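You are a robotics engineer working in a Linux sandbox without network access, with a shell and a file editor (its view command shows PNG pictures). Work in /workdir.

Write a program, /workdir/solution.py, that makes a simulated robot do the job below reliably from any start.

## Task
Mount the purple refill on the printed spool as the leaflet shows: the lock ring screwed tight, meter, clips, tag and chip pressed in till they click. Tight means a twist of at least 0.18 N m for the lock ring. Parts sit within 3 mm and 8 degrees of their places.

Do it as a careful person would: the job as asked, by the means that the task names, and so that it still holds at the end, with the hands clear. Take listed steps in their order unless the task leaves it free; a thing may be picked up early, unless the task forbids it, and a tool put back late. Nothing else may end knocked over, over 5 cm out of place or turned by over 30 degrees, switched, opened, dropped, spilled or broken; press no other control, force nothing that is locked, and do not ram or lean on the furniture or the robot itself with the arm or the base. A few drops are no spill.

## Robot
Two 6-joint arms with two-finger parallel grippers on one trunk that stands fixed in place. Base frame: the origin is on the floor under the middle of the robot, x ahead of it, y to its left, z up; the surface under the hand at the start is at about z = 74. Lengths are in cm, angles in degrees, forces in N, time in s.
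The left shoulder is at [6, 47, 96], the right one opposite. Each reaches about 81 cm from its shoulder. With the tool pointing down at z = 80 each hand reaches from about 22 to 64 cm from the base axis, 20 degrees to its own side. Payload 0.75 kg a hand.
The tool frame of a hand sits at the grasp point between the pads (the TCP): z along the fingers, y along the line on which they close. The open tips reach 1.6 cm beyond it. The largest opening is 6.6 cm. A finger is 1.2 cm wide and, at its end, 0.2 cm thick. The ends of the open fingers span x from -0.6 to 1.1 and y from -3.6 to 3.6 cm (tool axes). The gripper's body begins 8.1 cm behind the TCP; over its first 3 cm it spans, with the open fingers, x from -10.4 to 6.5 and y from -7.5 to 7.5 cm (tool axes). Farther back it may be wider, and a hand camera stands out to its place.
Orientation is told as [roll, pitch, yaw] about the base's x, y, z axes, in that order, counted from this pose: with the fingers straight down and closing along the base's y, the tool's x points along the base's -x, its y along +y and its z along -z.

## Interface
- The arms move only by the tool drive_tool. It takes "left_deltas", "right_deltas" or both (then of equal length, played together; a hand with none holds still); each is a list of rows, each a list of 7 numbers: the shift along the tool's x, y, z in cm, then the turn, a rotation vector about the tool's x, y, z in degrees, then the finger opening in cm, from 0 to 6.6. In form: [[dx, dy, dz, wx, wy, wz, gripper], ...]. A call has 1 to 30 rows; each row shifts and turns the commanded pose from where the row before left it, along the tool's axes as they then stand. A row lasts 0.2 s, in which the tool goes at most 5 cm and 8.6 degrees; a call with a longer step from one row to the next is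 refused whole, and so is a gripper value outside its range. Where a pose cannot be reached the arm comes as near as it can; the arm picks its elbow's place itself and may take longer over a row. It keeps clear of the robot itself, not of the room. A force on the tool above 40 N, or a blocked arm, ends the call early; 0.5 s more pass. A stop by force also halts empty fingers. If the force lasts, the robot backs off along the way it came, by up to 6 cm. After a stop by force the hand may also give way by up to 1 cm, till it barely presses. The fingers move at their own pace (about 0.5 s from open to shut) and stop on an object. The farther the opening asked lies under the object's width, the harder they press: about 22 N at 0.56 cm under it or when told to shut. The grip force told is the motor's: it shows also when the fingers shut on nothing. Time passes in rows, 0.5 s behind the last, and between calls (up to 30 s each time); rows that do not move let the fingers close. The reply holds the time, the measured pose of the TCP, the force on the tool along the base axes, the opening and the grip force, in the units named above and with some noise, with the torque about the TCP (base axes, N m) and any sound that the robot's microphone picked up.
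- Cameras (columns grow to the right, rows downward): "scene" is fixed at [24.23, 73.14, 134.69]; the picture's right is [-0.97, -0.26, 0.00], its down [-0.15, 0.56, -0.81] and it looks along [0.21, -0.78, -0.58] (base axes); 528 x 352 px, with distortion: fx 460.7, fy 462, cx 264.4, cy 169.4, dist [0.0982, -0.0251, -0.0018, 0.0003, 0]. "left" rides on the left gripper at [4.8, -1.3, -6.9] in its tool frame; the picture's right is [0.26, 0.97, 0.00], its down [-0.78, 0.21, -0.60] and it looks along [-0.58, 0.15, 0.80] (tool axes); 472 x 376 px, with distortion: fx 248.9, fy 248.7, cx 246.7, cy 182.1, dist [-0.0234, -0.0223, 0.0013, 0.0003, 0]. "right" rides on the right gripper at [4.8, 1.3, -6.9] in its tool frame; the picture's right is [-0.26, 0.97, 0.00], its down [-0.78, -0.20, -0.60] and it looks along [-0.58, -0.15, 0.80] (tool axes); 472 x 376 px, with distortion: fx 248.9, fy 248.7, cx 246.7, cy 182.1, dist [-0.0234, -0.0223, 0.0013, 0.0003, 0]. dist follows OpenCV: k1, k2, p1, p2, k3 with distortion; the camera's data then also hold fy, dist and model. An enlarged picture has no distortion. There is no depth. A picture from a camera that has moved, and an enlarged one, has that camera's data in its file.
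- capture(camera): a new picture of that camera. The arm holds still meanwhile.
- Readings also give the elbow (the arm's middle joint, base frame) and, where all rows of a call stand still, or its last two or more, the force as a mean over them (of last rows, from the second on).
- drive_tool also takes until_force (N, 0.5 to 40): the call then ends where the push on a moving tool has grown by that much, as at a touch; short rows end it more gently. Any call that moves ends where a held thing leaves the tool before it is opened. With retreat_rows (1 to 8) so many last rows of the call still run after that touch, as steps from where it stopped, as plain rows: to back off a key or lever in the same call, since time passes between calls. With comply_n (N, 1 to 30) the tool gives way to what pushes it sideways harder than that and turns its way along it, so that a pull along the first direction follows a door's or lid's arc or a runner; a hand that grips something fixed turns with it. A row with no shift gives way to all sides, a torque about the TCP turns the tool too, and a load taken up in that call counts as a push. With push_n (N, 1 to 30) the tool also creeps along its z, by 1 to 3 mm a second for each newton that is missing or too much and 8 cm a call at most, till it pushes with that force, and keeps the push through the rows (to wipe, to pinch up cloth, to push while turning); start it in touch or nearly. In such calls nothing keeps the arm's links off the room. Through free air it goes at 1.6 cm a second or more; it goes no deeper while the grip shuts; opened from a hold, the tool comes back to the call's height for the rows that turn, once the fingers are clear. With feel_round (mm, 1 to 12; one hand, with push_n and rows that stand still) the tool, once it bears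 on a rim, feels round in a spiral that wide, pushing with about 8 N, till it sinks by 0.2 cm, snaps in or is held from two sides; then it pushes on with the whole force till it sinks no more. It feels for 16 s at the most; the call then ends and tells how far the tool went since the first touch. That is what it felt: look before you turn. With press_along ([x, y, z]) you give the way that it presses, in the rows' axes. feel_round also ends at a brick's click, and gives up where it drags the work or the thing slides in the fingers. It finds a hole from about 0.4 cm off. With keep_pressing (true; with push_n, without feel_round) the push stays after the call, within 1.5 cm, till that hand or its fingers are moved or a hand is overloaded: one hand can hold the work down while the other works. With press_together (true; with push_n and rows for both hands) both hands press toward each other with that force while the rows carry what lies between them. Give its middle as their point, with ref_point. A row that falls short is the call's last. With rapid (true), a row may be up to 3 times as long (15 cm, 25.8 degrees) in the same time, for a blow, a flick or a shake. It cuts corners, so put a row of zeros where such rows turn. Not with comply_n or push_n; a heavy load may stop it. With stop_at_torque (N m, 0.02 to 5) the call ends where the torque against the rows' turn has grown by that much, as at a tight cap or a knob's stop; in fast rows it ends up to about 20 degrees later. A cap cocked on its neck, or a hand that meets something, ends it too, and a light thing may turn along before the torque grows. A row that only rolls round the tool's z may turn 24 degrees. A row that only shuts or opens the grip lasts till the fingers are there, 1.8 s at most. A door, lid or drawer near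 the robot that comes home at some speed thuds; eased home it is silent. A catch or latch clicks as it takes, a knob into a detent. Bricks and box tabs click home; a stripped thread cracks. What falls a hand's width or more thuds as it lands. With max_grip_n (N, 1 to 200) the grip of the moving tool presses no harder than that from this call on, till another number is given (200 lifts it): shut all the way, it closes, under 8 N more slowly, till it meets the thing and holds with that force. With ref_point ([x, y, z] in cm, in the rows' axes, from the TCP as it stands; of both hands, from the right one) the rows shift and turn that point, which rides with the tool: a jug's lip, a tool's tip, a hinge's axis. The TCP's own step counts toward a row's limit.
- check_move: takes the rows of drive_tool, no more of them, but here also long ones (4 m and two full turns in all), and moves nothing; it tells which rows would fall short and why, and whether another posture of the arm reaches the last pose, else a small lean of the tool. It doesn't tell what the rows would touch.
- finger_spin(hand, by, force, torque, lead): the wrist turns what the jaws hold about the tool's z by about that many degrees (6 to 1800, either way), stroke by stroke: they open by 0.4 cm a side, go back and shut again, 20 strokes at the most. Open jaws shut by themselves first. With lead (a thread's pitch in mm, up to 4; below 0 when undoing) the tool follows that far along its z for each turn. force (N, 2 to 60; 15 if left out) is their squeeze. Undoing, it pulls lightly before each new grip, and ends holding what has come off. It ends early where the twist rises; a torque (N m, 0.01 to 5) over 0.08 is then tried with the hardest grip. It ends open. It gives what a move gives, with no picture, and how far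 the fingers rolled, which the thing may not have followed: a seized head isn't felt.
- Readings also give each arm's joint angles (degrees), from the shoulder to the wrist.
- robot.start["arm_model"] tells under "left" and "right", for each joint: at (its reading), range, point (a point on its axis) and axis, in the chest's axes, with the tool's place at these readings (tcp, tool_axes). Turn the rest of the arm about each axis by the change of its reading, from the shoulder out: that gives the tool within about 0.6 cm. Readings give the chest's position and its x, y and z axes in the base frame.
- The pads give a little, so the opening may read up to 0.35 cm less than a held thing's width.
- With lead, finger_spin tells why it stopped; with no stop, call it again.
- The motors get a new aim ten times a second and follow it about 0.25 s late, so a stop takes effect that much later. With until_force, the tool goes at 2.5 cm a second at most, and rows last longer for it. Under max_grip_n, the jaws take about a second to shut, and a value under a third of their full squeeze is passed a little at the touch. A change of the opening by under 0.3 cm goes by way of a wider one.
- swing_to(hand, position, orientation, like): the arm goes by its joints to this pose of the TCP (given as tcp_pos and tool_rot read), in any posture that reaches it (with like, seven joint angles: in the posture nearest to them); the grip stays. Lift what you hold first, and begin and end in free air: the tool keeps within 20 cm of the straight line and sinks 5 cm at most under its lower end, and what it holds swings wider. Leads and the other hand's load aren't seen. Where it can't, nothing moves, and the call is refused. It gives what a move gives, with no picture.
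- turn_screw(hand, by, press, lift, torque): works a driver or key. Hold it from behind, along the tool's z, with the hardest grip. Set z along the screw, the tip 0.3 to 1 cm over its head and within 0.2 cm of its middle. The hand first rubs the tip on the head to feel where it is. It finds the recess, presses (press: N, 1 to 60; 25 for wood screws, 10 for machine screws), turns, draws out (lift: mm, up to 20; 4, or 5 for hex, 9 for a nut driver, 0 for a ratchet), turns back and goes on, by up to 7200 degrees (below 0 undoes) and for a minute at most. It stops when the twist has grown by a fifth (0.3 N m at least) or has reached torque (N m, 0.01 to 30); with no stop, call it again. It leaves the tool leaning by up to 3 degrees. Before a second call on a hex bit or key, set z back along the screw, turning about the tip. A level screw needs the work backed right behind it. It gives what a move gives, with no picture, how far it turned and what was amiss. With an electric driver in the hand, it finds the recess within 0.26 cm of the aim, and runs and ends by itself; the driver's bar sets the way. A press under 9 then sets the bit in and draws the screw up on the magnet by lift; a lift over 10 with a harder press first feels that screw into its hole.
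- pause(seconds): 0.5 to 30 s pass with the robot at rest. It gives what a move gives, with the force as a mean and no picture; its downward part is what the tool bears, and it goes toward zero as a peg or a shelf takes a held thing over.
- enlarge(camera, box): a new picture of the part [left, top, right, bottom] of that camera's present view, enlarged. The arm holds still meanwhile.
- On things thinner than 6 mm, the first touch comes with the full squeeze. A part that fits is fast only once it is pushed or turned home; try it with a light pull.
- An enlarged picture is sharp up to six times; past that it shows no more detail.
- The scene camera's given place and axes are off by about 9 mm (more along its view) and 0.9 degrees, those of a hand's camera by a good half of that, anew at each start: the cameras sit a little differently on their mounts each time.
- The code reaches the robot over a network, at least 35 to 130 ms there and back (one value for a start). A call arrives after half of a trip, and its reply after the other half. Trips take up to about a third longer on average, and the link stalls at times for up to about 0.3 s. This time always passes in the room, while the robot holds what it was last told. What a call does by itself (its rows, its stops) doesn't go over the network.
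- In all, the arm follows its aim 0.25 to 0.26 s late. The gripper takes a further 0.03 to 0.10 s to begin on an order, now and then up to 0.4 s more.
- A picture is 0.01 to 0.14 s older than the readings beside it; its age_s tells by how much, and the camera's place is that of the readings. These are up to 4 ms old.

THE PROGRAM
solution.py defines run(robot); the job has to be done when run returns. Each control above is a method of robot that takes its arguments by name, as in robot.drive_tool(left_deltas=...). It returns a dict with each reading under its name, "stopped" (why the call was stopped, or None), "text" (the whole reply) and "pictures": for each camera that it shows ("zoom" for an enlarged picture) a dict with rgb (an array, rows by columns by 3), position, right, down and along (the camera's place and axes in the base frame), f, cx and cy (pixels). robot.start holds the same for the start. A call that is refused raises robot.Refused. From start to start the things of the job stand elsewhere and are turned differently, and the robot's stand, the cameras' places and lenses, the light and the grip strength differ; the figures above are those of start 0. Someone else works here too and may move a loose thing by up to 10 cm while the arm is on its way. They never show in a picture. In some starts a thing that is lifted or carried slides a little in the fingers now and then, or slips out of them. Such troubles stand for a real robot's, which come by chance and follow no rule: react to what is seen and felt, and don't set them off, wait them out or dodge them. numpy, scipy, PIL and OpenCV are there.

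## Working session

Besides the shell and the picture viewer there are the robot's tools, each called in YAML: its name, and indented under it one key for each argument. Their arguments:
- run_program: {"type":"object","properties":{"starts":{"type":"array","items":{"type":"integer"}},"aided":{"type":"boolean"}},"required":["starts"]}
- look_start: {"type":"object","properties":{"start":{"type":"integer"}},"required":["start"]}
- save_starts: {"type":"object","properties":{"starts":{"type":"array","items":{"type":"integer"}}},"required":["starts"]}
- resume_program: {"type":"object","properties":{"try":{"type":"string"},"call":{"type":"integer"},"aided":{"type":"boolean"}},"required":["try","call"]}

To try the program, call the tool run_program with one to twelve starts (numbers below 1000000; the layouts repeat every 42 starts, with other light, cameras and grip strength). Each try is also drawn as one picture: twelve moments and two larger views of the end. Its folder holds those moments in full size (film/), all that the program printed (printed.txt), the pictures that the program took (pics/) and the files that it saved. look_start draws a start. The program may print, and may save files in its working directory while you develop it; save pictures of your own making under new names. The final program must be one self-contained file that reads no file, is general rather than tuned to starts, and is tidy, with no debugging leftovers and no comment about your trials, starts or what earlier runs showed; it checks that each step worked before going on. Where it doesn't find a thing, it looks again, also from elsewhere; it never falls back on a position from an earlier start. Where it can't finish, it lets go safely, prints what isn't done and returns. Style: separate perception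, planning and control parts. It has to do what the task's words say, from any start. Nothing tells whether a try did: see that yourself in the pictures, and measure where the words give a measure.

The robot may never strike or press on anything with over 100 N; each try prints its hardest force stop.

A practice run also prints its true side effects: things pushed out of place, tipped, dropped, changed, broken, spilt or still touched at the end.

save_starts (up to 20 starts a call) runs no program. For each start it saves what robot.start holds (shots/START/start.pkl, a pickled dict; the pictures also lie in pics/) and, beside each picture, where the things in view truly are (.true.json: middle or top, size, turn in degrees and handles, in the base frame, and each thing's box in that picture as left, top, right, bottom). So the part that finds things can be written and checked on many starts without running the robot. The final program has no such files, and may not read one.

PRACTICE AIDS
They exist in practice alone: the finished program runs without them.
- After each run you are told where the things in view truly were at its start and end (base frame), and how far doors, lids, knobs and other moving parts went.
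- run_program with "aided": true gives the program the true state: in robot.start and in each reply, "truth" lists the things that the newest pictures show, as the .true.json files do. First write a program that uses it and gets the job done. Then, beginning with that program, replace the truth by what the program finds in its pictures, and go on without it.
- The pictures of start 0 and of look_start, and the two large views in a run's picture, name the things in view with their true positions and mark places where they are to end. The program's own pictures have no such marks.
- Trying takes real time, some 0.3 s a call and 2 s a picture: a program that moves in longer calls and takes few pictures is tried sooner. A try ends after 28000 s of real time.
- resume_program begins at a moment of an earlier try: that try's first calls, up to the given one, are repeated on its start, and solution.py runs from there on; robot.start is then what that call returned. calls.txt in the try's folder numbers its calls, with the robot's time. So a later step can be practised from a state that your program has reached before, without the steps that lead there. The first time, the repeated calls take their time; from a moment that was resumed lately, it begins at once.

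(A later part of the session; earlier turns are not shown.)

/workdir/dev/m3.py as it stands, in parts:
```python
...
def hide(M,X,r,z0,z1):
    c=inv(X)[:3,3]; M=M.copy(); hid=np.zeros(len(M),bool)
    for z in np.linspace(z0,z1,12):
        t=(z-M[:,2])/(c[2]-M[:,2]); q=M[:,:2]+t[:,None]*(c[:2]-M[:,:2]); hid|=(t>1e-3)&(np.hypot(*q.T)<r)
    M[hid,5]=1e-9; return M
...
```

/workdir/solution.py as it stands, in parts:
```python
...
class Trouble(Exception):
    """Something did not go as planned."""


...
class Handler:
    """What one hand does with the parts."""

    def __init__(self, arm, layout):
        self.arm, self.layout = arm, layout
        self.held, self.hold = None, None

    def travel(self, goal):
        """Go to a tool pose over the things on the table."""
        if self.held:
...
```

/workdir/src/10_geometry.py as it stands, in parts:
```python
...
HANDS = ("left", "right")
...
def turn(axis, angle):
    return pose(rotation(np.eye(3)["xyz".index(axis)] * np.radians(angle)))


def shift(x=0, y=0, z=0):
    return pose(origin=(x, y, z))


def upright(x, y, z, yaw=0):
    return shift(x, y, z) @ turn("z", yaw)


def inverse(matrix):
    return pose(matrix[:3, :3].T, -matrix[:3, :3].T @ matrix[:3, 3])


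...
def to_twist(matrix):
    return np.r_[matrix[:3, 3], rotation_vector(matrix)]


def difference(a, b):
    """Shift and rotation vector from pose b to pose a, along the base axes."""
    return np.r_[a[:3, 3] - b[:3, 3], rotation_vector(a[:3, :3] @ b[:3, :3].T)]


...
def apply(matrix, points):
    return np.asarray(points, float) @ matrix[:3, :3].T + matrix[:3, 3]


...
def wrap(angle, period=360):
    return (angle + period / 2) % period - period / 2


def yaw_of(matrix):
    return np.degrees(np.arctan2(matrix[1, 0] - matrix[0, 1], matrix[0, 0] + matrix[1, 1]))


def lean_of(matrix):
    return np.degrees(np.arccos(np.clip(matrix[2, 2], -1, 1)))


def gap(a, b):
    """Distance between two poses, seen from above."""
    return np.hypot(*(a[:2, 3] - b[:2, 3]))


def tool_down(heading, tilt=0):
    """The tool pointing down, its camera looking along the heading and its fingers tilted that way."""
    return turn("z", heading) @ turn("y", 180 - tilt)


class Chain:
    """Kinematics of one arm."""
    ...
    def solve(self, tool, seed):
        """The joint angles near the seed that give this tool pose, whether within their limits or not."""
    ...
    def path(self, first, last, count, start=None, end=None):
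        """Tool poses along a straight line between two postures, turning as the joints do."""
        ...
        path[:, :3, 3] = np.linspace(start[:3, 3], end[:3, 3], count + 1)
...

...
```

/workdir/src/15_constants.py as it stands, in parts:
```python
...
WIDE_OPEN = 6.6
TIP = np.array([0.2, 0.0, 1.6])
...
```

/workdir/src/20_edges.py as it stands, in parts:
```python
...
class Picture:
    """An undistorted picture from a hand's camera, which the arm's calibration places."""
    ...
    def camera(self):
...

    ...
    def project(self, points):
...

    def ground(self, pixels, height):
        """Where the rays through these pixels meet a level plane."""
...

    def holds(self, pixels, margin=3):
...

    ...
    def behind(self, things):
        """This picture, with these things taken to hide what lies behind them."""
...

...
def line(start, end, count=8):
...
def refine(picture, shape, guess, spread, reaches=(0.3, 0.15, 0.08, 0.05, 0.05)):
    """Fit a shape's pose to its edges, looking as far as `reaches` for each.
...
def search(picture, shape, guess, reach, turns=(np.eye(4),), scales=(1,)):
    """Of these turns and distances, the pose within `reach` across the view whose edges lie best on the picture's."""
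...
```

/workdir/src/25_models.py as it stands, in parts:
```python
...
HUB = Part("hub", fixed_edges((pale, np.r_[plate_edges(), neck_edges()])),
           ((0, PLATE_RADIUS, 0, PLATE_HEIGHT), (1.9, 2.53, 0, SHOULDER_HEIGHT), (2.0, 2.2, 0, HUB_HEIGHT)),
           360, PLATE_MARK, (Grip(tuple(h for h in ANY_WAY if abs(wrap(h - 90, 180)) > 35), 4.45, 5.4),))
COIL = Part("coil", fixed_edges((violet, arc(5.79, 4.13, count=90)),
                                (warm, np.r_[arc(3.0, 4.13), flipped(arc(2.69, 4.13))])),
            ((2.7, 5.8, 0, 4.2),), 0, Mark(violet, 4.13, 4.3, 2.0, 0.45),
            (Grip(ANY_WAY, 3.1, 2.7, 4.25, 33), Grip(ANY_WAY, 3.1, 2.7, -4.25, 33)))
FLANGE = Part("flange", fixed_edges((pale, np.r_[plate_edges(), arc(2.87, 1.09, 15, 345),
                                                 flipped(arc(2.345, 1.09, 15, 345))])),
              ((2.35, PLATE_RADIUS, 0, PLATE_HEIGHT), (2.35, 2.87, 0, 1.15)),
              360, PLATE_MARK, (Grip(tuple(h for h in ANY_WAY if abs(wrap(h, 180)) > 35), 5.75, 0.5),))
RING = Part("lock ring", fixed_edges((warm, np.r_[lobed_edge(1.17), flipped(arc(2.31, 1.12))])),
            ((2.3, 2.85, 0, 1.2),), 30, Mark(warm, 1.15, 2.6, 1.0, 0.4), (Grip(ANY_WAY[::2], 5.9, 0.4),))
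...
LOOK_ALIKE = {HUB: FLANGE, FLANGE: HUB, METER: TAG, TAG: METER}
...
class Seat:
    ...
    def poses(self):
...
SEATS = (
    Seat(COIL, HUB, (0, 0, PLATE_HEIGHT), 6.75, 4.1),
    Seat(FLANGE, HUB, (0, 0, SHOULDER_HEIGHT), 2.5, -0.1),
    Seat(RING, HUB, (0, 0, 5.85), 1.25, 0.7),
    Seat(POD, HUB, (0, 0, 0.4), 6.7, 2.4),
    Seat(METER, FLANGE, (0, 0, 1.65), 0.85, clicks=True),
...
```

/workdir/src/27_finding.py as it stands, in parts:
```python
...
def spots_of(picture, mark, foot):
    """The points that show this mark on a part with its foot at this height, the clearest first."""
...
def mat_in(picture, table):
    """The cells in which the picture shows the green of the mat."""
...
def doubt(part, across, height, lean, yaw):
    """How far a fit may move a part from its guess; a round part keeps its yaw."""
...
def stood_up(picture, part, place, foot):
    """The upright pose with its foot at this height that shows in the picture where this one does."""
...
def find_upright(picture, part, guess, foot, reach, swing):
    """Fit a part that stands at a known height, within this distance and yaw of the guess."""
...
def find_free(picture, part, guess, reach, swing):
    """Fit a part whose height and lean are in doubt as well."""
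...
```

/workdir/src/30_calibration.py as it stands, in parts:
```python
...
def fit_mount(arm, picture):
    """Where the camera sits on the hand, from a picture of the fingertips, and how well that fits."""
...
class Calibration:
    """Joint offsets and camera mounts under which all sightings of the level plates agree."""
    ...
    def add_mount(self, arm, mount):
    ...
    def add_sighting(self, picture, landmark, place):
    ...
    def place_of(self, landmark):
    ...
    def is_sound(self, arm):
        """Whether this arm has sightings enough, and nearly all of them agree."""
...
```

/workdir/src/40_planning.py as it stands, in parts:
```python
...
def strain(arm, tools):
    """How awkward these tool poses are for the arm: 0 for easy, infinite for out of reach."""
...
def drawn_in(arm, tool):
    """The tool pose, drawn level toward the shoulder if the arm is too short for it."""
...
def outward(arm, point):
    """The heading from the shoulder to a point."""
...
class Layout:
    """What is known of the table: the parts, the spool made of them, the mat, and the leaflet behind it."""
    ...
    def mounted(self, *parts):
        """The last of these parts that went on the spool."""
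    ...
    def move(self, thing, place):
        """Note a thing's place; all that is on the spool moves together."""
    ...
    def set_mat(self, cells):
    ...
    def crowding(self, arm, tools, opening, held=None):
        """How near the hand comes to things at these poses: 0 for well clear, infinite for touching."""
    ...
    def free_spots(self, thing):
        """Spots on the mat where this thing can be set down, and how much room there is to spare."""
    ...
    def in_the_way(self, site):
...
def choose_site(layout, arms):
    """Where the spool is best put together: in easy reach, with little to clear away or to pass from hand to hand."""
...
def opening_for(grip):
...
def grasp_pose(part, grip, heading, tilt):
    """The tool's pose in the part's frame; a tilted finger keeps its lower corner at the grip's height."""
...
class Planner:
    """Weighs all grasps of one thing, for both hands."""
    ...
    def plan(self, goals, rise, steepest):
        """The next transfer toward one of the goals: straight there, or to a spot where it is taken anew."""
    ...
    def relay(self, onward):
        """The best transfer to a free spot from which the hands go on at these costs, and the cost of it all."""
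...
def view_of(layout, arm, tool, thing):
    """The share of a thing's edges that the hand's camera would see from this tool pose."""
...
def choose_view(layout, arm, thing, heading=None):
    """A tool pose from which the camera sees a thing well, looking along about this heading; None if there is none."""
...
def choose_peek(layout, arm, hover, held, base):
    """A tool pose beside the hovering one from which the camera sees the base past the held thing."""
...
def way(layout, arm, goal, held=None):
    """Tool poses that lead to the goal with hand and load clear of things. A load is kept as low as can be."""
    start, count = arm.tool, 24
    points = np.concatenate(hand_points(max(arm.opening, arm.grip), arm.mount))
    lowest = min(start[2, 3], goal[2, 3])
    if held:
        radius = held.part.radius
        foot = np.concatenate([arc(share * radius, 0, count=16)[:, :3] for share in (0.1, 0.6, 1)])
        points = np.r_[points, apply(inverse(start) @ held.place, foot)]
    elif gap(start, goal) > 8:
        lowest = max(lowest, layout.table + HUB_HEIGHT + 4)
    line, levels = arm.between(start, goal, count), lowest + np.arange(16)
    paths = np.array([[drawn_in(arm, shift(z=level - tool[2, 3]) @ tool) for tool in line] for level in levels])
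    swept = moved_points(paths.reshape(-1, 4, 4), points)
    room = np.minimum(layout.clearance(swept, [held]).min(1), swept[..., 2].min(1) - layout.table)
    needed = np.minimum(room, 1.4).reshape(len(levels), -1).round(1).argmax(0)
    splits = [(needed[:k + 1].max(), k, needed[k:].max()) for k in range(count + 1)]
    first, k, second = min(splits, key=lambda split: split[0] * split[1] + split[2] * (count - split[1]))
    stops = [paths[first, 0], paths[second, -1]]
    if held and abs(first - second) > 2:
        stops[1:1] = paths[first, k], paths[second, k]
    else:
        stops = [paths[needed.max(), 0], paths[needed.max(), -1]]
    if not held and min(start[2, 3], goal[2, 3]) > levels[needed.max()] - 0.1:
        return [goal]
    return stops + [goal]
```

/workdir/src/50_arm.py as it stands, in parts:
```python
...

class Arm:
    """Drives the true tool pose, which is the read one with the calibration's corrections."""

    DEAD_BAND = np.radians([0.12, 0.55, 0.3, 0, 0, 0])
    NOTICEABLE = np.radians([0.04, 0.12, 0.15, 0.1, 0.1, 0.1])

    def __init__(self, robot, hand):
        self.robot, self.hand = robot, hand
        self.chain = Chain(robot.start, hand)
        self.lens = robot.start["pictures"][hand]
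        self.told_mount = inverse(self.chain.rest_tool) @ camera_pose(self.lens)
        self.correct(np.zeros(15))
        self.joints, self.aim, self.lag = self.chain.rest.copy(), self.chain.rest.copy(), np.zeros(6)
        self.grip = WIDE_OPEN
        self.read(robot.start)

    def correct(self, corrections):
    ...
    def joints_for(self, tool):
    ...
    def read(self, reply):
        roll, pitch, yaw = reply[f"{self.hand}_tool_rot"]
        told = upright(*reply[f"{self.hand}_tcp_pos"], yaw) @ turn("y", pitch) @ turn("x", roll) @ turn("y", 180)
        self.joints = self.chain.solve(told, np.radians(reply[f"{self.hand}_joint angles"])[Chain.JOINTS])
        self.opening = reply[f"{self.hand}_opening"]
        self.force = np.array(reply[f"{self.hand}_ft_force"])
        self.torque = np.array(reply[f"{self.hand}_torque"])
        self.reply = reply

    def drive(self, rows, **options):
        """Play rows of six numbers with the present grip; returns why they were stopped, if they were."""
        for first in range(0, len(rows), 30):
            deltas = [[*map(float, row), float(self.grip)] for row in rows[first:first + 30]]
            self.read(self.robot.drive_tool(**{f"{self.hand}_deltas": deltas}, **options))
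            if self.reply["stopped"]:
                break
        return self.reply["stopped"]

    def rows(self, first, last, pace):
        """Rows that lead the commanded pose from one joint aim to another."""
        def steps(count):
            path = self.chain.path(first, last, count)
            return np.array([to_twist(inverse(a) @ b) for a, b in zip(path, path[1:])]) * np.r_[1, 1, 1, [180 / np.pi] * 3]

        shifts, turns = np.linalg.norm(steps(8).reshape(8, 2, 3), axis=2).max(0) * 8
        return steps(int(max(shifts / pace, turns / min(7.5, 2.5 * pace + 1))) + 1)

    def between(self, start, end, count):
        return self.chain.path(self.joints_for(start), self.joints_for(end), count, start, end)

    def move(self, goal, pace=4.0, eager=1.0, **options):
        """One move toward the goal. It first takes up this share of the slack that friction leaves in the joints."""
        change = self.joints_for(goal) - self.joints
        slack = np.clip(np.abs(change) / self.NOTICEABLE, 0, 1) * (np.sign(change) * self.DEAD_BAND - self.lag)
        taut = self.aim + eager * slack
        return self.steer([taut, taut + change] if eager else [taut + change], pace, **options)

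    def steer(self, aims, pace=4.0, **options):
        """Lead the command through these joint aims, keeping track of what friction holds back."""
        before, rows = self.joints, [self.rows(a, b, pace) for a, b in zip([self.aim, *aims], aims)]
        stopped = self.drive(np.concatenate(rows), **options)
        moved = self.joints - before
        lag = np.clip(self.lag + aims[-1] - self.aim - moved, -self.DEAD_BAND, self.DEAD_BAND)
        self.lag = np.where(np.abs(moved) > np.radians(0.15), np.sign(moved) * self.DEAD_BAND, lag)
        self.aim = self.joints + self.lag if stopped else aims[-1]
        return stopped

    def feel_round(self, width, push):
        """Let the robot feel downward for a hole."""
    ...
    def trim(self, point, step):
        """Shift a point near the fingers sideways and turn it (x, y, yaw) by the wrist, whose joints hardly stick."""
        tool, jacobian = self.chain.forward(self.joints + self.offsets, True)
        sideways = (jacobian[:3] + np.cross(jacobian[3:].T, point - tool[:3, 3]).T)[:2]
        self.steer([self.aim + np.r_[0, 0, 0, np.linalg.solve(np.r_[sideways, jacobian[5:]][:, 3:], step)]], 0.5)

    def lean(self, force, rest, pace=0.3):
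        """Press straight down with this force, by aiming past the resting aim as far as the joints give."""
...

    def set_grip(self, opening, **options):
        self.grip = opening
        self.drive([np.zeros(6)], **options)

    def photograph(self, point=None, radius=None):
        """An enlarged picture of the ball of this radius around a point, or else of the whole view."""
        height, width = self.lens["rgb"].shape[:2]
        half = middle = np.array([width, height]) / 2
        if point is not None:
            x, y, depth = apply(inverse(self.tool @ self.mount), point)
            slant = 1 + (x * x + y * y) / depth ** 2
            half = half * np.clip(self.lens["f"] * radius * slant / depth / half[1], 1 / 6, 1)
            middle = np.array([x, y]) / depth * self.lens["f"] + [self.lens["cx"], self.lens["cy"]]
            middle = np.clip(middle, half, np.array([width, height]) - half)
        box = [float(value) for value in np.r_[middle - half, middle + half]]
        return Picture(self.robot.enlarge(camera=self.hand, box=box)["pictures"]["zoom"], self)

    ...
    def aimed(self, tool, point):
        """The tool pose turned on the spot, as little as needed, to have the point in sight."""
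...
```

```bash
cd /workdir && python - <<'E'
p='/workdir/src/40_planning.py'; s=open(p).read()
a=s.index('    splits = [(needed')
s=s[:a]+'''    level = needed.max()
    if not held:
        return [drawn_in(arm, shift(z=max(levels[level] - end[2, 3], 0)) @ end) for end in (start, goal)] + [goal]
    splits = [(needed[:k + 1].max(), k, needed[k:].max()) for k in range(count + 1)]
    first, k, second = min(splits, key=lambda split: split[0] * split[1] + split[2] * (count - split[1]))
    if abs(first - second) < 3:
        return [paths[level, 0], paths[level, -1], goal]
    return [paths[first, 0], paths[first, k], paths[second, k], paths[second, -1], goal]
'''
open(p,'w').write(s)

p='/workdir/src/50_arm.py'; s=open(p).read()
s=s.replace('''        self.grip = WIDE_OPEN
        self.read(robot.start)
''','''        self.grip, self.clicks = WIDE_OPEN, 0
        self.read(robot.start)
''')
s=s.replace('''        self.torque = np.array(reply[f"{self.hand}_torque"])
        self.reply = reply
''','''        self.twist = reply[f"{self.hand}_torque"][2]
        self.squeeze = reply[f"{self.hand}_gripper_force"]

    def call(self, control, **arguments):
        """Use one of the robot's controls, and listen for a click."""
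        reply = getattr(self.robot, control)(**arguments)
        self.clicks += "snap" in str(reply.get("heard"))
        return reply

    def deltas(self, rows):
        return {f"{self.hand}_deltas": [[*map(float, row), float(self.grip)] for row in rows]}
''')
s=s.replace("        self.force = np.array(reply[f\"{self.hand}_ft_force\"])\n","")
a=s.index('        for first in range(0, len(rows), 30):'); b=s.index('    def rows(self')
s=s[:a]+'''        for first in range(0, len(rows), 30):
            reply = self.call("drive_tool", **self.deltas(rows[first:first + 30]), **options)
            self.read(reply)
            if reply["stopped"]:
                return reply["stopped"]
        return None

    def can_reach(self, tool):
        """Whether the robot finds that it can take this tool pose without meeting itself."""
        rows = self.rows(self.aim, self.joints_for(tool), 4.0)
        rows = to_rows(self.chain.path(self.aim, self.joints_for(tool), min(len(rows), 30)))
        return f"row {len(rows)}:" not in self.call("check_move", **self.deltas(rows))["text"]

'''+s[b:]
a=s.index('        def steps(count):'); b=s.index('    def between(')
s=s[:a]+'''        steps = to_rows(self.chain.path(first, last, 8)).reshape(8, 2, 3)
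        shifts, turns = np.linalg.norm(steps, axis=2).max(0) * 8
        return to_rows(self.chain.path(first, last, int(max(shifts / pace, turns / min(7.5, 2.5 * pace + 1))) + 1))

'''+s[b:]
s=s.replace('''class Arm:
''','''def to_rows(path):
    """The steps along a path of tool poses, as the robot takes them."""
    return np.array([to_twist(inverse(a) @ b) for a, b in zip(path, path[1:])]) * np.r_[1, 1, 1, [180 / np.pi] * 3]


class Arm:
''')
s=s.replace('''        self.steer([self.aim + np.r_[0, 0, 0, np.linalg.solve(np.r_[sideways, jacobian[5:]][:, 3:], step)]], 0.5)
''','''        effect, scale = np.r_[sideways, jacobian[5:]][:, 3:], np.array([1, 1, 10])
        turns = np.linalg.lstsq(np.r_[effect * scale[:, None], np.eye(3)], np.r_[step * scale, 0, 0, 0], rcond=None)[0]
        return self.steer([self.aim + np.r_[0, 0, 0, turns]], 0.5)
''')
s=s.replace('''        self.drive([np.zeros(6)], **options)''','''        self.drive([np.zeros(6)])''').replace("def set_grip(self, opening, **options)","def set_grip(self, opening)")
s=s.replace('Picture(self.robot.enlarge(camera=self.hand, box=box)["pictures"]["zoom"], self)','Picture(self.call("enlarge", camera=self.hand, box=box)["pictures"]["zoom"], self)')
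s=s.replace("def move(self, goal, pace=4.0, eager=1.0, **options)","def move(self, goal, pace=4.0, eager=1.0)").replace("else [taut + change], pace, **options)","else [taut + change], pace)")
s=s.replace("def steer(self, aims, pace=4.0, **options)","def steer(self, aims, pace=4.0)").replace("self.drive(np.concatenate(rows), **options)","self.drive(np.concatenate(rows))")
open(p,'w').write(s)
E
cat > src/70_handling.py <<'E'


# ======================================================================
# Control: taking, carrying and fitting one part, guided by the hand's camera.
# ======================================================================

class Trouble(Exception):
    """Something did not go as planned."""


class Hand:
    """What one hand does with the parts."""

    TIGHT = 0.33

    def __init__(self, arm, layout):
        self.arm, self.layout = arm, layout
        self.held, self.grip, self.hold = None, None, None

    # Moving

    def go(self, tool, pace=4.0, eager=1.0):
        self.check(self.arm.move(tool, pace, eager))
        if np.abs(difference(tool, self.arm.tool) * Chain.LEVER).max() > 2.5:
            raise Trouble("the hand did not get where it was sent")

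    def check(self, stopped):
        """After a move: make sure that it ran to its end, and that the load is still in the fingers."""
        if self.held:
            if self.arm.squeeze < 5:
                self.arm.set_grip(0)
            if self.arm.opening < self.grip.width - 0.6:
                name, self.held = self.held.part.name, None
                raise Trouble(f"the {name} slipped out of the fingers")
            self.held.place = self.arm.tool @ self.hold
        if stopped:
            raise Trouble(stopped)

    def travel(self, goal):
        """Go to a tool pose, over the things on the table."""
        for tool in way(self.layout, self.arm, goal, self.held):
            if np.abs(difference(tool, self.arm.tool) * Chain.LEVER).max() > 0.7 or self.arm.grip > self.arm.opening + 1:
                self.go(tool, 3.0 if self.held else 4.0)

    def rise(self, height):
        self.go(drawn_in(self.arm, shift(z=height) @ self.arm.tool), 1.0)

    def park(self):
        side = np.sign(self.arm.chain.shoulder[1])
        self.travel(shift(28, 38 * side, self.layout.table + 26) @ tool_down(-20 * side))

    def descend(self, goal, point, tolerance=0.12):
        """Come down to a tool pose without overshooting it, and bring a point of the tool exactly into line."""
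        arm = self.arm
        for eager in (0.5, 0, 0, 0):
            self.go(goal, 0.6, eager)
            if arm.tool[2, 3] < goal[2, 3] + tolerance:
                break
        for _ in range(3):
            now = apply(arm.tool, point)
            step = np.r_[(apply(goal, point) - now)[:2], difference(goal, arm.tool)[5]]
            if np.hypot(*step[:2]) < 0.07 and abs(step[2]) < np.radians(0.8):
                break
            self.check(arm.trim(now, 0.8 * step))

    # Looking

    def picture_of(self, thing, margin):
        picture = self.arm.photograph(thing.middle, thing.part.radius + margin)
        return picture.behind([other for other in self.layout.things if other is not thing])

    def locate(self, thing, reach, swing=10):
        """Correct a thing's place from a picture; it may be this far and this much turned from where it was."""
        picture = self.picture_of(thing, reach + 0.3)
        if lean_of(thing.place) < 3:
            fit = find_upright(picture, thing.part, thing.place, self.layout.table + thing.level, reach, swing)
        else:
            fit = find_free(picture, thing.part, thing.place, reach, swing)
        if fit.support < 0.5:
            raise Trouble(f"the {thing.part.name} is not where it was")
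        self.layout.move(thing, fit.place)

    def look_at(self, thing, heading=None):
        tool = choose_view(self.layout, self.arm, thing, heading)
        if tool is None:
            raise Trouble(f"there is no way to look at the {thing.part.name}")
        self.travel(tool)

    def inspect_spool(self, swing=15):
        face = self.layout.mounted(HUB, FLANGE)
        self.look_at(face)
        self.locate(face, 2.0, swing)

    def follow(self, base):
        """Correct the place of the part that the held one goes on, from what shows of it."""
        face = self.layout.mounted(HUB, FLANGE)
        for thing in {face: None, base: None}:
            fit = refine(self.picture_of(thing, 0.6), thing.part, thing.place, doubt(thing.part, 0.15, 0.05, 0.2, 0.7))
            if fit.support > 0.35 and thing is face:
                self.layout.move(face, fit.place)
            elif fit.support > 0.35:
                thing.place = fit.place

    def check_hold(self, lean=3):
        """Correct the held part's pose in the hand from a picture; it may have slid or swung in the fingers."""
        thing, part = self.held, self.held.part
        picture = self.arm.photograph(thing.middle, part.radius + 1.0)
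        fit = refine(picture, part, thing.place, doubt(part, 0.15, 0.15, lean, 3))
        if fit.support < 0.6:
            swings = [inverse(self.hold) @ shift(*TIP) @ turn("y", angle) @ shift(*-TIP) @ self.hold
                      for angle in range(-20, 21, 5)]
            slid = search(picture, part, thing.place, 0.8, swings, (0.97, 1, 1.03, 1.06))
            other = refine(picture, part, slid, doubt(part, 0.3, 0.3, 4, 3))
            fit = other if other.support > fit.support + 0.15 else fit
        if fit.support > 0.3:
            thing.place, self.hold = fit.place, inverse(self.arm.tool) @ fit.place

    def check_seat(self, thing, seat, within):
        """Make sure that a thing sits on its seat, a pose in the base frame."""
        picture = self.picture_of(thing, 1.5)
        fit = refine(picture, thing.part, seat, doubt(thing.part, 0.2, 0.3, 2, 4))
        off = to_twist(inverse(seat) @ fit.place)
        if fit.support < 0.4 or np.abs(off[:3]).max() > within or np.degrees(np.abs(off[3:])).max() > 7:
            raise Trouble(f"the {thing.part.name} is not on its seat")
        return fit.place

    # Taking and letting go

    def grab(self, thing, grip, grasp):
        """Come down on a thing from just over it, and shut the fingers."""
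        arm = self.arm
        arm.grip = opening_for(grip)
        self.travel(shift(z=thing.part.height - grip.height + 1.2) @ thing.place @ grasp)
        self.locate(thing, 0.7)
        self.descend(thing.place @ grasp, TIP)
        arm.set_grip(0)
        if not -0.5 < arm.opening - grip.width < 0.35:
            self.layout.shunned.append((arm, arm.tool, 3))
            arm.set_grip(opening_for(grip))
            raise Trouble(f"the fingers did not get hold of the {thing.part.name}")
        self.held, self.grip, self.hold = thing, grip, inverse(arm.tool) @ thing.place
        self.hold[1, 3] = inverse(grasp)[1, 3]
        thing.place = arm.tool @ self.hold

    def take(self, thing, transfer):
        tool = thing.place @ transfer.grasp
        self.arm.grip = WIDE_OPEN
        self.look_at(thing, np.degrees(np.arctan2(-tool[0, 1], tool[1, 1])))
        self.locate(thing, 1.5)
        self.grab(thing, transfer.grip, transfer.grasp)
        self.check_hold(lean=0.5)
        self.rise(2)
        self.check_hold()

    def release(self):
        """Open the fingers, and lift them clear of the part."""
        part, grip, self.held = self.held.part, self.grip, None
        self.arm.set_grip(min(grip.width + 1.0, WIDE_OPEN))
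        self.rise(part.height - grip.height + 2)

    def put_down(self, place):
        thing = self.held
        self.travel(shift(z=1.6) @ place @ inverse(self.hold))
        self.check_hold()
        self.descend(shift(z=-0.05) @ place @ inverse(self.hold), self.hold[:3, 3])
        thing.place, thing.level = place, 0.0
        self.release()
        self.locate(thing, 1.0)

    # Fitting

    def height_over(self, base, pose_on_base):
        return (inverse(base.place @ pose_on_base) @ self.held.place)[2, 3]

    def over(self, base, pose_on_base, height):
        """The tool pose that has the held part this high over its pose on the base."""
        return base.place @ shift(z=height) @ pose_on_base @ inverse(self.hold)

    def approach(self, base, pose_on_base, height):
        """Carry the held part to this height over its seat, and make sure that the spool is still there."""
        face, hover = self.layout.mounted(HUB, FLANGE), self.over(base, pose_on_base, height)
        self.travel(choose_peek(self.layout, self.arm, hover, self.held, face) if face.part is HUB else hover)
        self.locate(face, 1.5)
        self.travel(self.over(base, pose_on_base, height))

    def align(self, base, pose_on_base, height):
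        """Bring the held part to this height over its seat, and exactly in line with it."""
        for extra in (0.7, 0):
            self.check_hold()
            self.follow(base)
            self.descend(self.over(base, pose_on_base, height + extra), self.hold[:3, 3], 0.3 + extra)

    def lower(self, base, pose_on_base, heights):
        """Lower the held part through these heights, until it is held up; returns the height that it got to."""
        for height in heights:
            self.go(self.over(base, pose_on_base, height), 0.3, eager=0)
            if self.height_over(base, pose_on_base) > height + 0.45:
                break
        return self.height_over(base, pose_on_base)

    def slide_on(self, seat, base, pose_on_base):
        """Lower the held part onto or into the hub; returns whether it went down as far as it should."""
        height = self.lower(base, pose_on_base, [seat.entry - 0.4, seat.entry - 0.55])
        if seat.entry - seat.end < 1:
            return height < seat.entry + 0.2
        if height > seat.entry - 0.25:
            self.arm.feel_round(4, 6)
            self.check(None)
            height = self.height_over(base, pose_on_base)
        if height < seat.entry - 0.25:
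            height = self.lower(base, pose_on_base, [*np.arange(height - 0.7, seat.end + 0.2, -0.7), seat.end])
        return height < seat.end + 0.45

    def press(self, forces, clicks):
        """Press down harder and harder until there is one more click than these; returns whether there was."""
        rest = self.arm.aim
        for force in forces:
            if self.arm.clicks == clicks:
                self.check(self.arm.lean(force, rest))
        if self.arm.aim is not rest:
            self.check(self.arm.steer([rest], 0.3))
        return self.arm.clicks > clicks

    def mount(self, seat, base, pose_on_base):
        """Put the held part on its seat and let go of it; a part that clicks is pressed until it does."""
        thing, clicks = self.held, self.arm.clicks
        self.approach(base, pose_on_base, seat.entry + 1.6)
        for _ in range(3):
            self.align(base, pose_on_base, seat.entry + 0.5)
            if seat.clicks:
                self.lower(base, pose_on_base, [seat.entry, seat.entry / 3, 0])
                done = self.press((6, 11, 16, 22), clicks)
            else:
                done = self.slide_on(seat, base, pose_on_base)
            if done:
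                self.release()
                return
            self.go(self.over(base, pose_on_base, seat.entry + 1.4), 0.5)
        raise Trouble(f"the {thing.part.name} does not go on")

    # Screwing

    def turn_ring(self, ring):
        """Take the ring anew and screw it down as far as the wrist turns; returns whether it is tight."""
        arm, grip = self.arm, RING.grips[0]
        ring.place = upright(*ring.place[:3, 3], yaw_of(ring.place))
        heading = round(wrap(outward(arm, ring.middle) + 140 - yaw_of(ring.place)) / 30) * 30
        self.grab(ring, grip, grasp_pose(RING, grip, heading, 0) @ shift(x=TIP[0]))
        clockwise = -np.sign(arm.chain.axes[5, 2])
        rest, push, twists = arm.aim.copy(), 4, [0, 0]
        self.check(arm.lean(push, rest))
        while min(twists[-2:]) < self.TIGHT and rest[5] * clockwise < np.radians(135):
            rest[5] += clockwise * np.radians(15 if twists[-1] > 0.12 else 30)
            self.check(arm.lean(push, rest, 3.0))
            twists.append(arm.twist)
            if 0.12 < arm.twist < self.TIGHT + 0.03:
                push = min(push + 4, 24)
        rest[5] = arm.joints[5]
        self.check(arm.steer([rest], 0.5))
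        self.release()
        return min(twists[-2:]) >= self.TIGHT
E
cat > src/80_job.py <<'E'


# ======================================================================
# Control: looking over the table, and calibrating the arms.
# ======================================================================

class Scout:
    """Finds things with the cameras of both hands."""

    # x, y, height over the table, heading, tilt
    STATIONS = {"left": ((29, 10, 29, -10, -8), (42, 12, 28, -10, 12), (42, 36, 29, -10, 12), (28, 36, 30, -10, -8)),
                "right": ((29, -12, 29, 10, -8), (42, -12, 28, 10, 12))}
    DETOURS = (np.eye(4), shift(2, 6, -3) @ turn("z", 35), shift(2, -6, -3) @ turn("z", -35))
    # distance from the shoulder, swing round it, height over the table, heading
    POSTURES = ((40, 0, 30, 0), (50, -12, 18, 50), (54, 0, 16, 100), (50, 12, 18, -50), (40, 16, 20, -30),
                (30, 0, 28, 0), (40, -16, 20, 30), (46, 0, 22, -90))

    def __init__(self, hands, layout):
        self.hands, self.layout = hands, layout
        self.calibrated = False

    def overviews(self, detour):
        """Go from station to station, giving the hand and its picture at each."""
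        for hand in self.hands:
            self.clear_for(hand)
            for x, y, height, heading, tilt in self.STATIONS[hand.arm.hand]:
                hand.arm.grip = WIDE_OPEN
                station = shift(x, y, self.layout.table + height) @ detour @ tool_down(heading, tilt)
                hand.travel(drawn_in(hand.arm, station))
                yield hand, hand.arm.photograph()

    def clear_for(self, hand):
        for other in self.hands:
            if other is not hand:
                other.park()

    def survey(self, things, with_mat=False):
        """Find these things, wherever they are on the table; looks again from elsewhere for those that hide."""
        missing, cells = list(things), False
        for detour in self.DETOURS:
            for hand, picture in self.overviews(detour):
                cells = cells | mat_in(picture, self.layout.table)
                for thing in list(missing):
                    if self.identify(hand, picture, thing, missing):
                        missing.remove(thing)
                if not missing and not with_mat:
                    return
            if with_mat:
                self.layout.set_mat(cells)
            if not missing:
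                return
        raise Trouble("found no " + ", ".join(thing.part.name for thing in missing))

    def identify(self, hand, overview, thing, missing):
        """Look closely wherever the overview shows the thing's mark; returns whether it is there."""
        part, foot = thing.part, self.layout.table + thing.level
        lost = missing + self.layout.spool * any(other in missing for other in self.layout.spool)
        known = [other for other in self.layout.things if other not in lost]
        for spot in spots_of(overview.behind(known), part.mark, foot)[:3]:
            picture = hand.arm.photograph(spot, part.radius + 1.5).behind(known)
            fit = self.recognise(picture, part, spot, foot)
            if fit.support > 0.68 and fit.coverage > 0.55:
                if part not in LOOK_ALIKE or self.recognise(picture, LOOK_ALIKE[part], spot, foot).support < fit.support:
                    self.layout.move(thing, stood_up(picture, part, fit.place, foot))
                    return True
        return False

    def recognise(self, picture, part, spot, foot):
        guess = shift(*picture.ground(picture.project(spot), foot + part.mark.height)[:2], foot)
        if self.calibrated:
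            return find_upright(picture, part, guess, foot, 1.0, 180)
        return find_free(picture, part, guess, 1.0, 180)

    def calibrate(self):
        """Calibrate both arms by sighting the two plates from many postures."""
        plates = [thing for thing in self.layout.spool + self.layout.loose if thing.part in (HUB, FLANGE)]
        self.survey(plates)
        calibration = Calibration([hand.arm for hand in self.hands])
        for hand in self.hands:
            self.clear_for(hand)
            for count, tool in enumerate(self.postures(hand.arm, plates)):
                hand.arm.grip = 3.0 if count % 2 else WIDE_OPEN
                hand.travel(tool)
                if count < 4:
                    self.sight_fingers(calibration, hand.arm)
                for plate in plates:
                    self.sight_plate(calibration, hand, plate, 3 if count else 5)
                calibration.solve()
                self.layout.table = calibration.table
                for plate in calibration.landmarks:
                    plate.place = calibration.place_of(plate)
            if not calibration.is_sound(hand.arm):
                raise Trouble(f"the sightings of the {hand.arm.hand} camera do not agree")
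        self.calibrated = True

    def postures(self, arm, plates):
        middle = min((plate.place[:3, 3] for plate in plates), key=lambda p: np.linalg.norm(p - arm.chain.shoulder))
        ahead = outward(arm, middle)
        for distance, swing, height, heading in self.POSTURES:
            x, y, _ = arm.chain.shoulder + apply(turn("z", ahead + swing), [distance, 0, 0])
            tool = arm.aimed(shift(max(x, 26), y, self.layout.table + height) @ tool_down(ahead + heading), middle)
            if np.isfinite(strain(arm, tool[None]) + self.layout.crowding(arm, shift(z=-4) @ tool[None], WIDE_OPEN)):
                yield tool

    def sight_fingers(self, calibration, arm):
        mount, support = fit_mount(arm, arm.photograph(apply(arm.tool, TIP), arm.opening / 2 + 1))
        if support > 0.75:
            calibration.add_mount(arm, mount)
            calibration.solve()

    def sight_plate(self, calibration, hand, plate, reach):
        if view_of(self.layout, hand.arm, hand.arm.tool, plate) > 0.55:
            picture = hand.picture_of(plate, reach)
            fit = find_free(picture, plate.part, plate.place, reach, 15)
            if fit.support > 0.65 and fit.coverage > 0.55:
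                calibration.add_sighting(picture, plate, fit.place)


# ======================================================================
# Control: the job, step by step.
# ======================================================================

class Job:
    ATTEMPTS = 6

    def __init__(self, robot):
        self.robot, self.layout = robot, Layout()
        self.arms = [Arm(robot, hand) for hand in HANDS]
        self.hands = {arm: Hand(arm, self.layout) for arm in self.arms}
        self.scout = Scout(list(self.hands.values()), self.layout)
        self.surveyed = False

    def steps(self):
        yield "the calibration", self.scout.calibrate, ()
        yield "the hub", self.stand_hub, ()
        for seat in SEATS:
            yield f"the {seat.part.name}", self.mount, (seat,)
            if seat.part is RING:
                yield "screwing the lock ring tight", self.tighten, ()

    def run(self):
        steps = list(self.steps())
        while steps and self.succeeds(*steps[0]):
            print(f"Done: {steps.pop(0)[0]}.")
        self.succeeds("clearing the hands", self.clear_hands, ())
        print("Not done: " + ", ".join(name for name, _, _ in steps) + "." if steps else "The refill is mounted.")

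    def succeeds(self, name, step, arguments):
        """Try a step until it works; after any trouble the hands are freed and everything is looked for anew."""
        for _ in range(self.ATTEMPTS):
            try:
                self.free_hands()
                step(*arguments)
                return True
            except (Trouble, self.robot.Refused) as trouble:
                print(f"Trouble with {name}: {trouble}.")
                self.surveyed = False
        return False

    def free_hands(self):
        """Set down what a hand still holds."""
        for arm, hand in self.hands.items():
            if hand.held in self.layout.spool[1:]:
                hand.release()
            elif hand.held:
                place = choose_rest(self.layout, arm, hand.held)
                hand.put_down(place) if place is not None else hand.release()

    def clear_hands(self):
        for arm, hand in self.hands.items():
            arm.grip = WIDE_OPEN
            hand.park()

    def survey(self):
        if not self.surveyed:
            layout = self.layout
            self.scout.survey([layout.mounted(HUB, COIL, FLANGE)] + sorted(layout.loose, key=lambda t: -t.part.radius),
                              with_mat=not len(layout.spots))
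            self.surveyed = True

    def hand_for(self, arm):
        self.scout.clear_for(self.hands[arm])
        return self.hands[arm]

    def spool_hand(self):
        return self.hand_for(min(self.arms, key=lambda arm: np.linalg.norm(self.layout.hub.middle - arm.chain.shoulder)))

    def feasible(self, thing, plan):
        """The best transfer that `plan` makes with a planner, and that the robot can carry out."""
        for _ in range(12):
            transfer = plan(Planner(self.layout, self.arms, thing))
            if transfer is None:
                break
            arm = self.hand_for(transfer.arm).arm
            tools = [place @ transfer.grasp for place in (thing.place, transfer.goal)]
            barred = [(arm, tool, np.inf) for tool in tools if not arm.can_reach(tool)]
            if not barred:
                return transfer
            self.layout.shunned += barred
        raise Trouble(f"there is no way to take the {thing.part.name}")

    def shift_thing(self, thing, transfer):
        hand = self.hands[transfer.arm]
        hand.take(thing, transfer)
        hand.put_down(transfer.goal)

    def hand_over(self, thing, goals, rise, steepest):
        """Pass a thing on until a hand can bring it to one of the goals; returns that last transfer."""
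        for _ in range(3):
            transfer = self.feasible(thing, lambda planner: planner.plan(goals, rise, steepest))
            if transfer.final:
                return transfer
            self.shift_thing(thing, transfer)
        raise Trouble(f"no hand can bring the {thing.part.name} to its place")

    def stand_hub(self):
        """Stand the hub where a hand can work on it from straight above."""
        self.survey()
        layout, hub = self.layout, self.layout.hub
        layout.site = site = choose_site(layout, self.arms)
        if np.hypot(*(hub.place[:2, 3] - site)) < 0.1:
            return
        worker = min(self.arms, key=lambda arm: np.hypot(*(site - arm.chain.shoulder[:2])))
        for thing in layout.in_the_way(site):
            onward = {arm: 0 if arm is worker else 3 for arm in self.arms}
            self.shift_thing(thing, self.feasible(thing, lambda planner: planner.relay(onward)[0]))
        goals = [upright(*site, layout.table, yaw) for yaw in range(0, 360, 30)]
        self.shift_thing(hub, self.hand_over(hub, goals, 4, 55))

    def mount(self, seat):
        self.survey()
        layout, base = self.layout, self.layout.mounted(seat.base)
        layout.site = layout.hub.place[:2, 3]
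        goals = [base.place @ pose_on_base for pose_on_base in seat.poses()]
        thing = min((thing for thing in layout.loose if thing.part is seat.part), key=lambda t: gap(t.place, goals[0]))
        transfer = self.hand_over(thing, [shift(z=seat.end) @ goal for goal in goals], seat.entry - seat.end + 3, 26)
        hand, pose_on_base = self.hands[transfer.arm], inverse(base.place) @ shift(z=-seat.end) @ transfer.goal
        hand.take(thing, transfer)
        hand.mount(seat, base, pose_on_base)
        self.confirm(hand, thing, seat, base, pose_on_base)

    def confirm(self, hand, thing, seat, base, pose_on_base):
        """Make sure that a part sits where it was put, and count it to the spool."""
        layout = self.layout
        if thing.part is RING:
            pose_on_base = shift(z=0.85) @ pose_on_base
        thing.place, thing.level = base.place @ pose_on_base, base.level + pose_on_base[2, 3]
        layout.loose.remove(thing)
        layout.spool.append(thing)
        try:
            hand.inspect_spool()
            thing.place = hand.check_seat(thing, base.place @ pose_on_base, 0.5 if thing.part is RING else 0.3)
        except Trouble:
            if not seat.clicks:
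                layout.spool.remove(thing)
                layout.loose.append(thing)
                thing.level = 0.0
                raise

    def tighten(self):
        self.survey()
        ring, flange = self.layout.mounted(RING), self.layout.mounted(FLANGE)
        hand = self.spool_hand()
        for _ in range(8):
            tight = hand.turn_ring(ring)
            ring.level = ring.place[2, 3] - self.layout.table
            turned = inverse(flange.place) @ ring.place
            hand.locate(flange, 1.0, 180)
            ring.place = flange.place @ upright(0, 0, turned[2, 3], yaw_of(ring.place) - yaw_of(flange.place))
            if tight:
                hand.inspect_spool(180)
                return
        raise Trouble("the lock ring does not get tight")


def run(robot):
    Job(robot).run()
E
cat >> src/40_planning.py <<'E'


def choose_rest(layout, arm, held):
    """The nearest free place where the hand can set down what it holds; None if there is none."""
    spots, _ = layout.free_spots(held)
    places = np.array([upright(*spot, layout.table, yaw_of(held.place)) for spot in spots]).reshape(-1, 4, 4)
    tools = places @ inverse(held.place) @ arm.tool
    cost = strain(arm, tools) + layout.crowding(arm, tools, WIDE_OPEN, held)
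    cost += np.hypot(*(spots - held.place[:2, 3]).T) / 5
    return places[cost.argmin()] if np.isfinite(cost).any() else None
E
```

```text
(no output)
```

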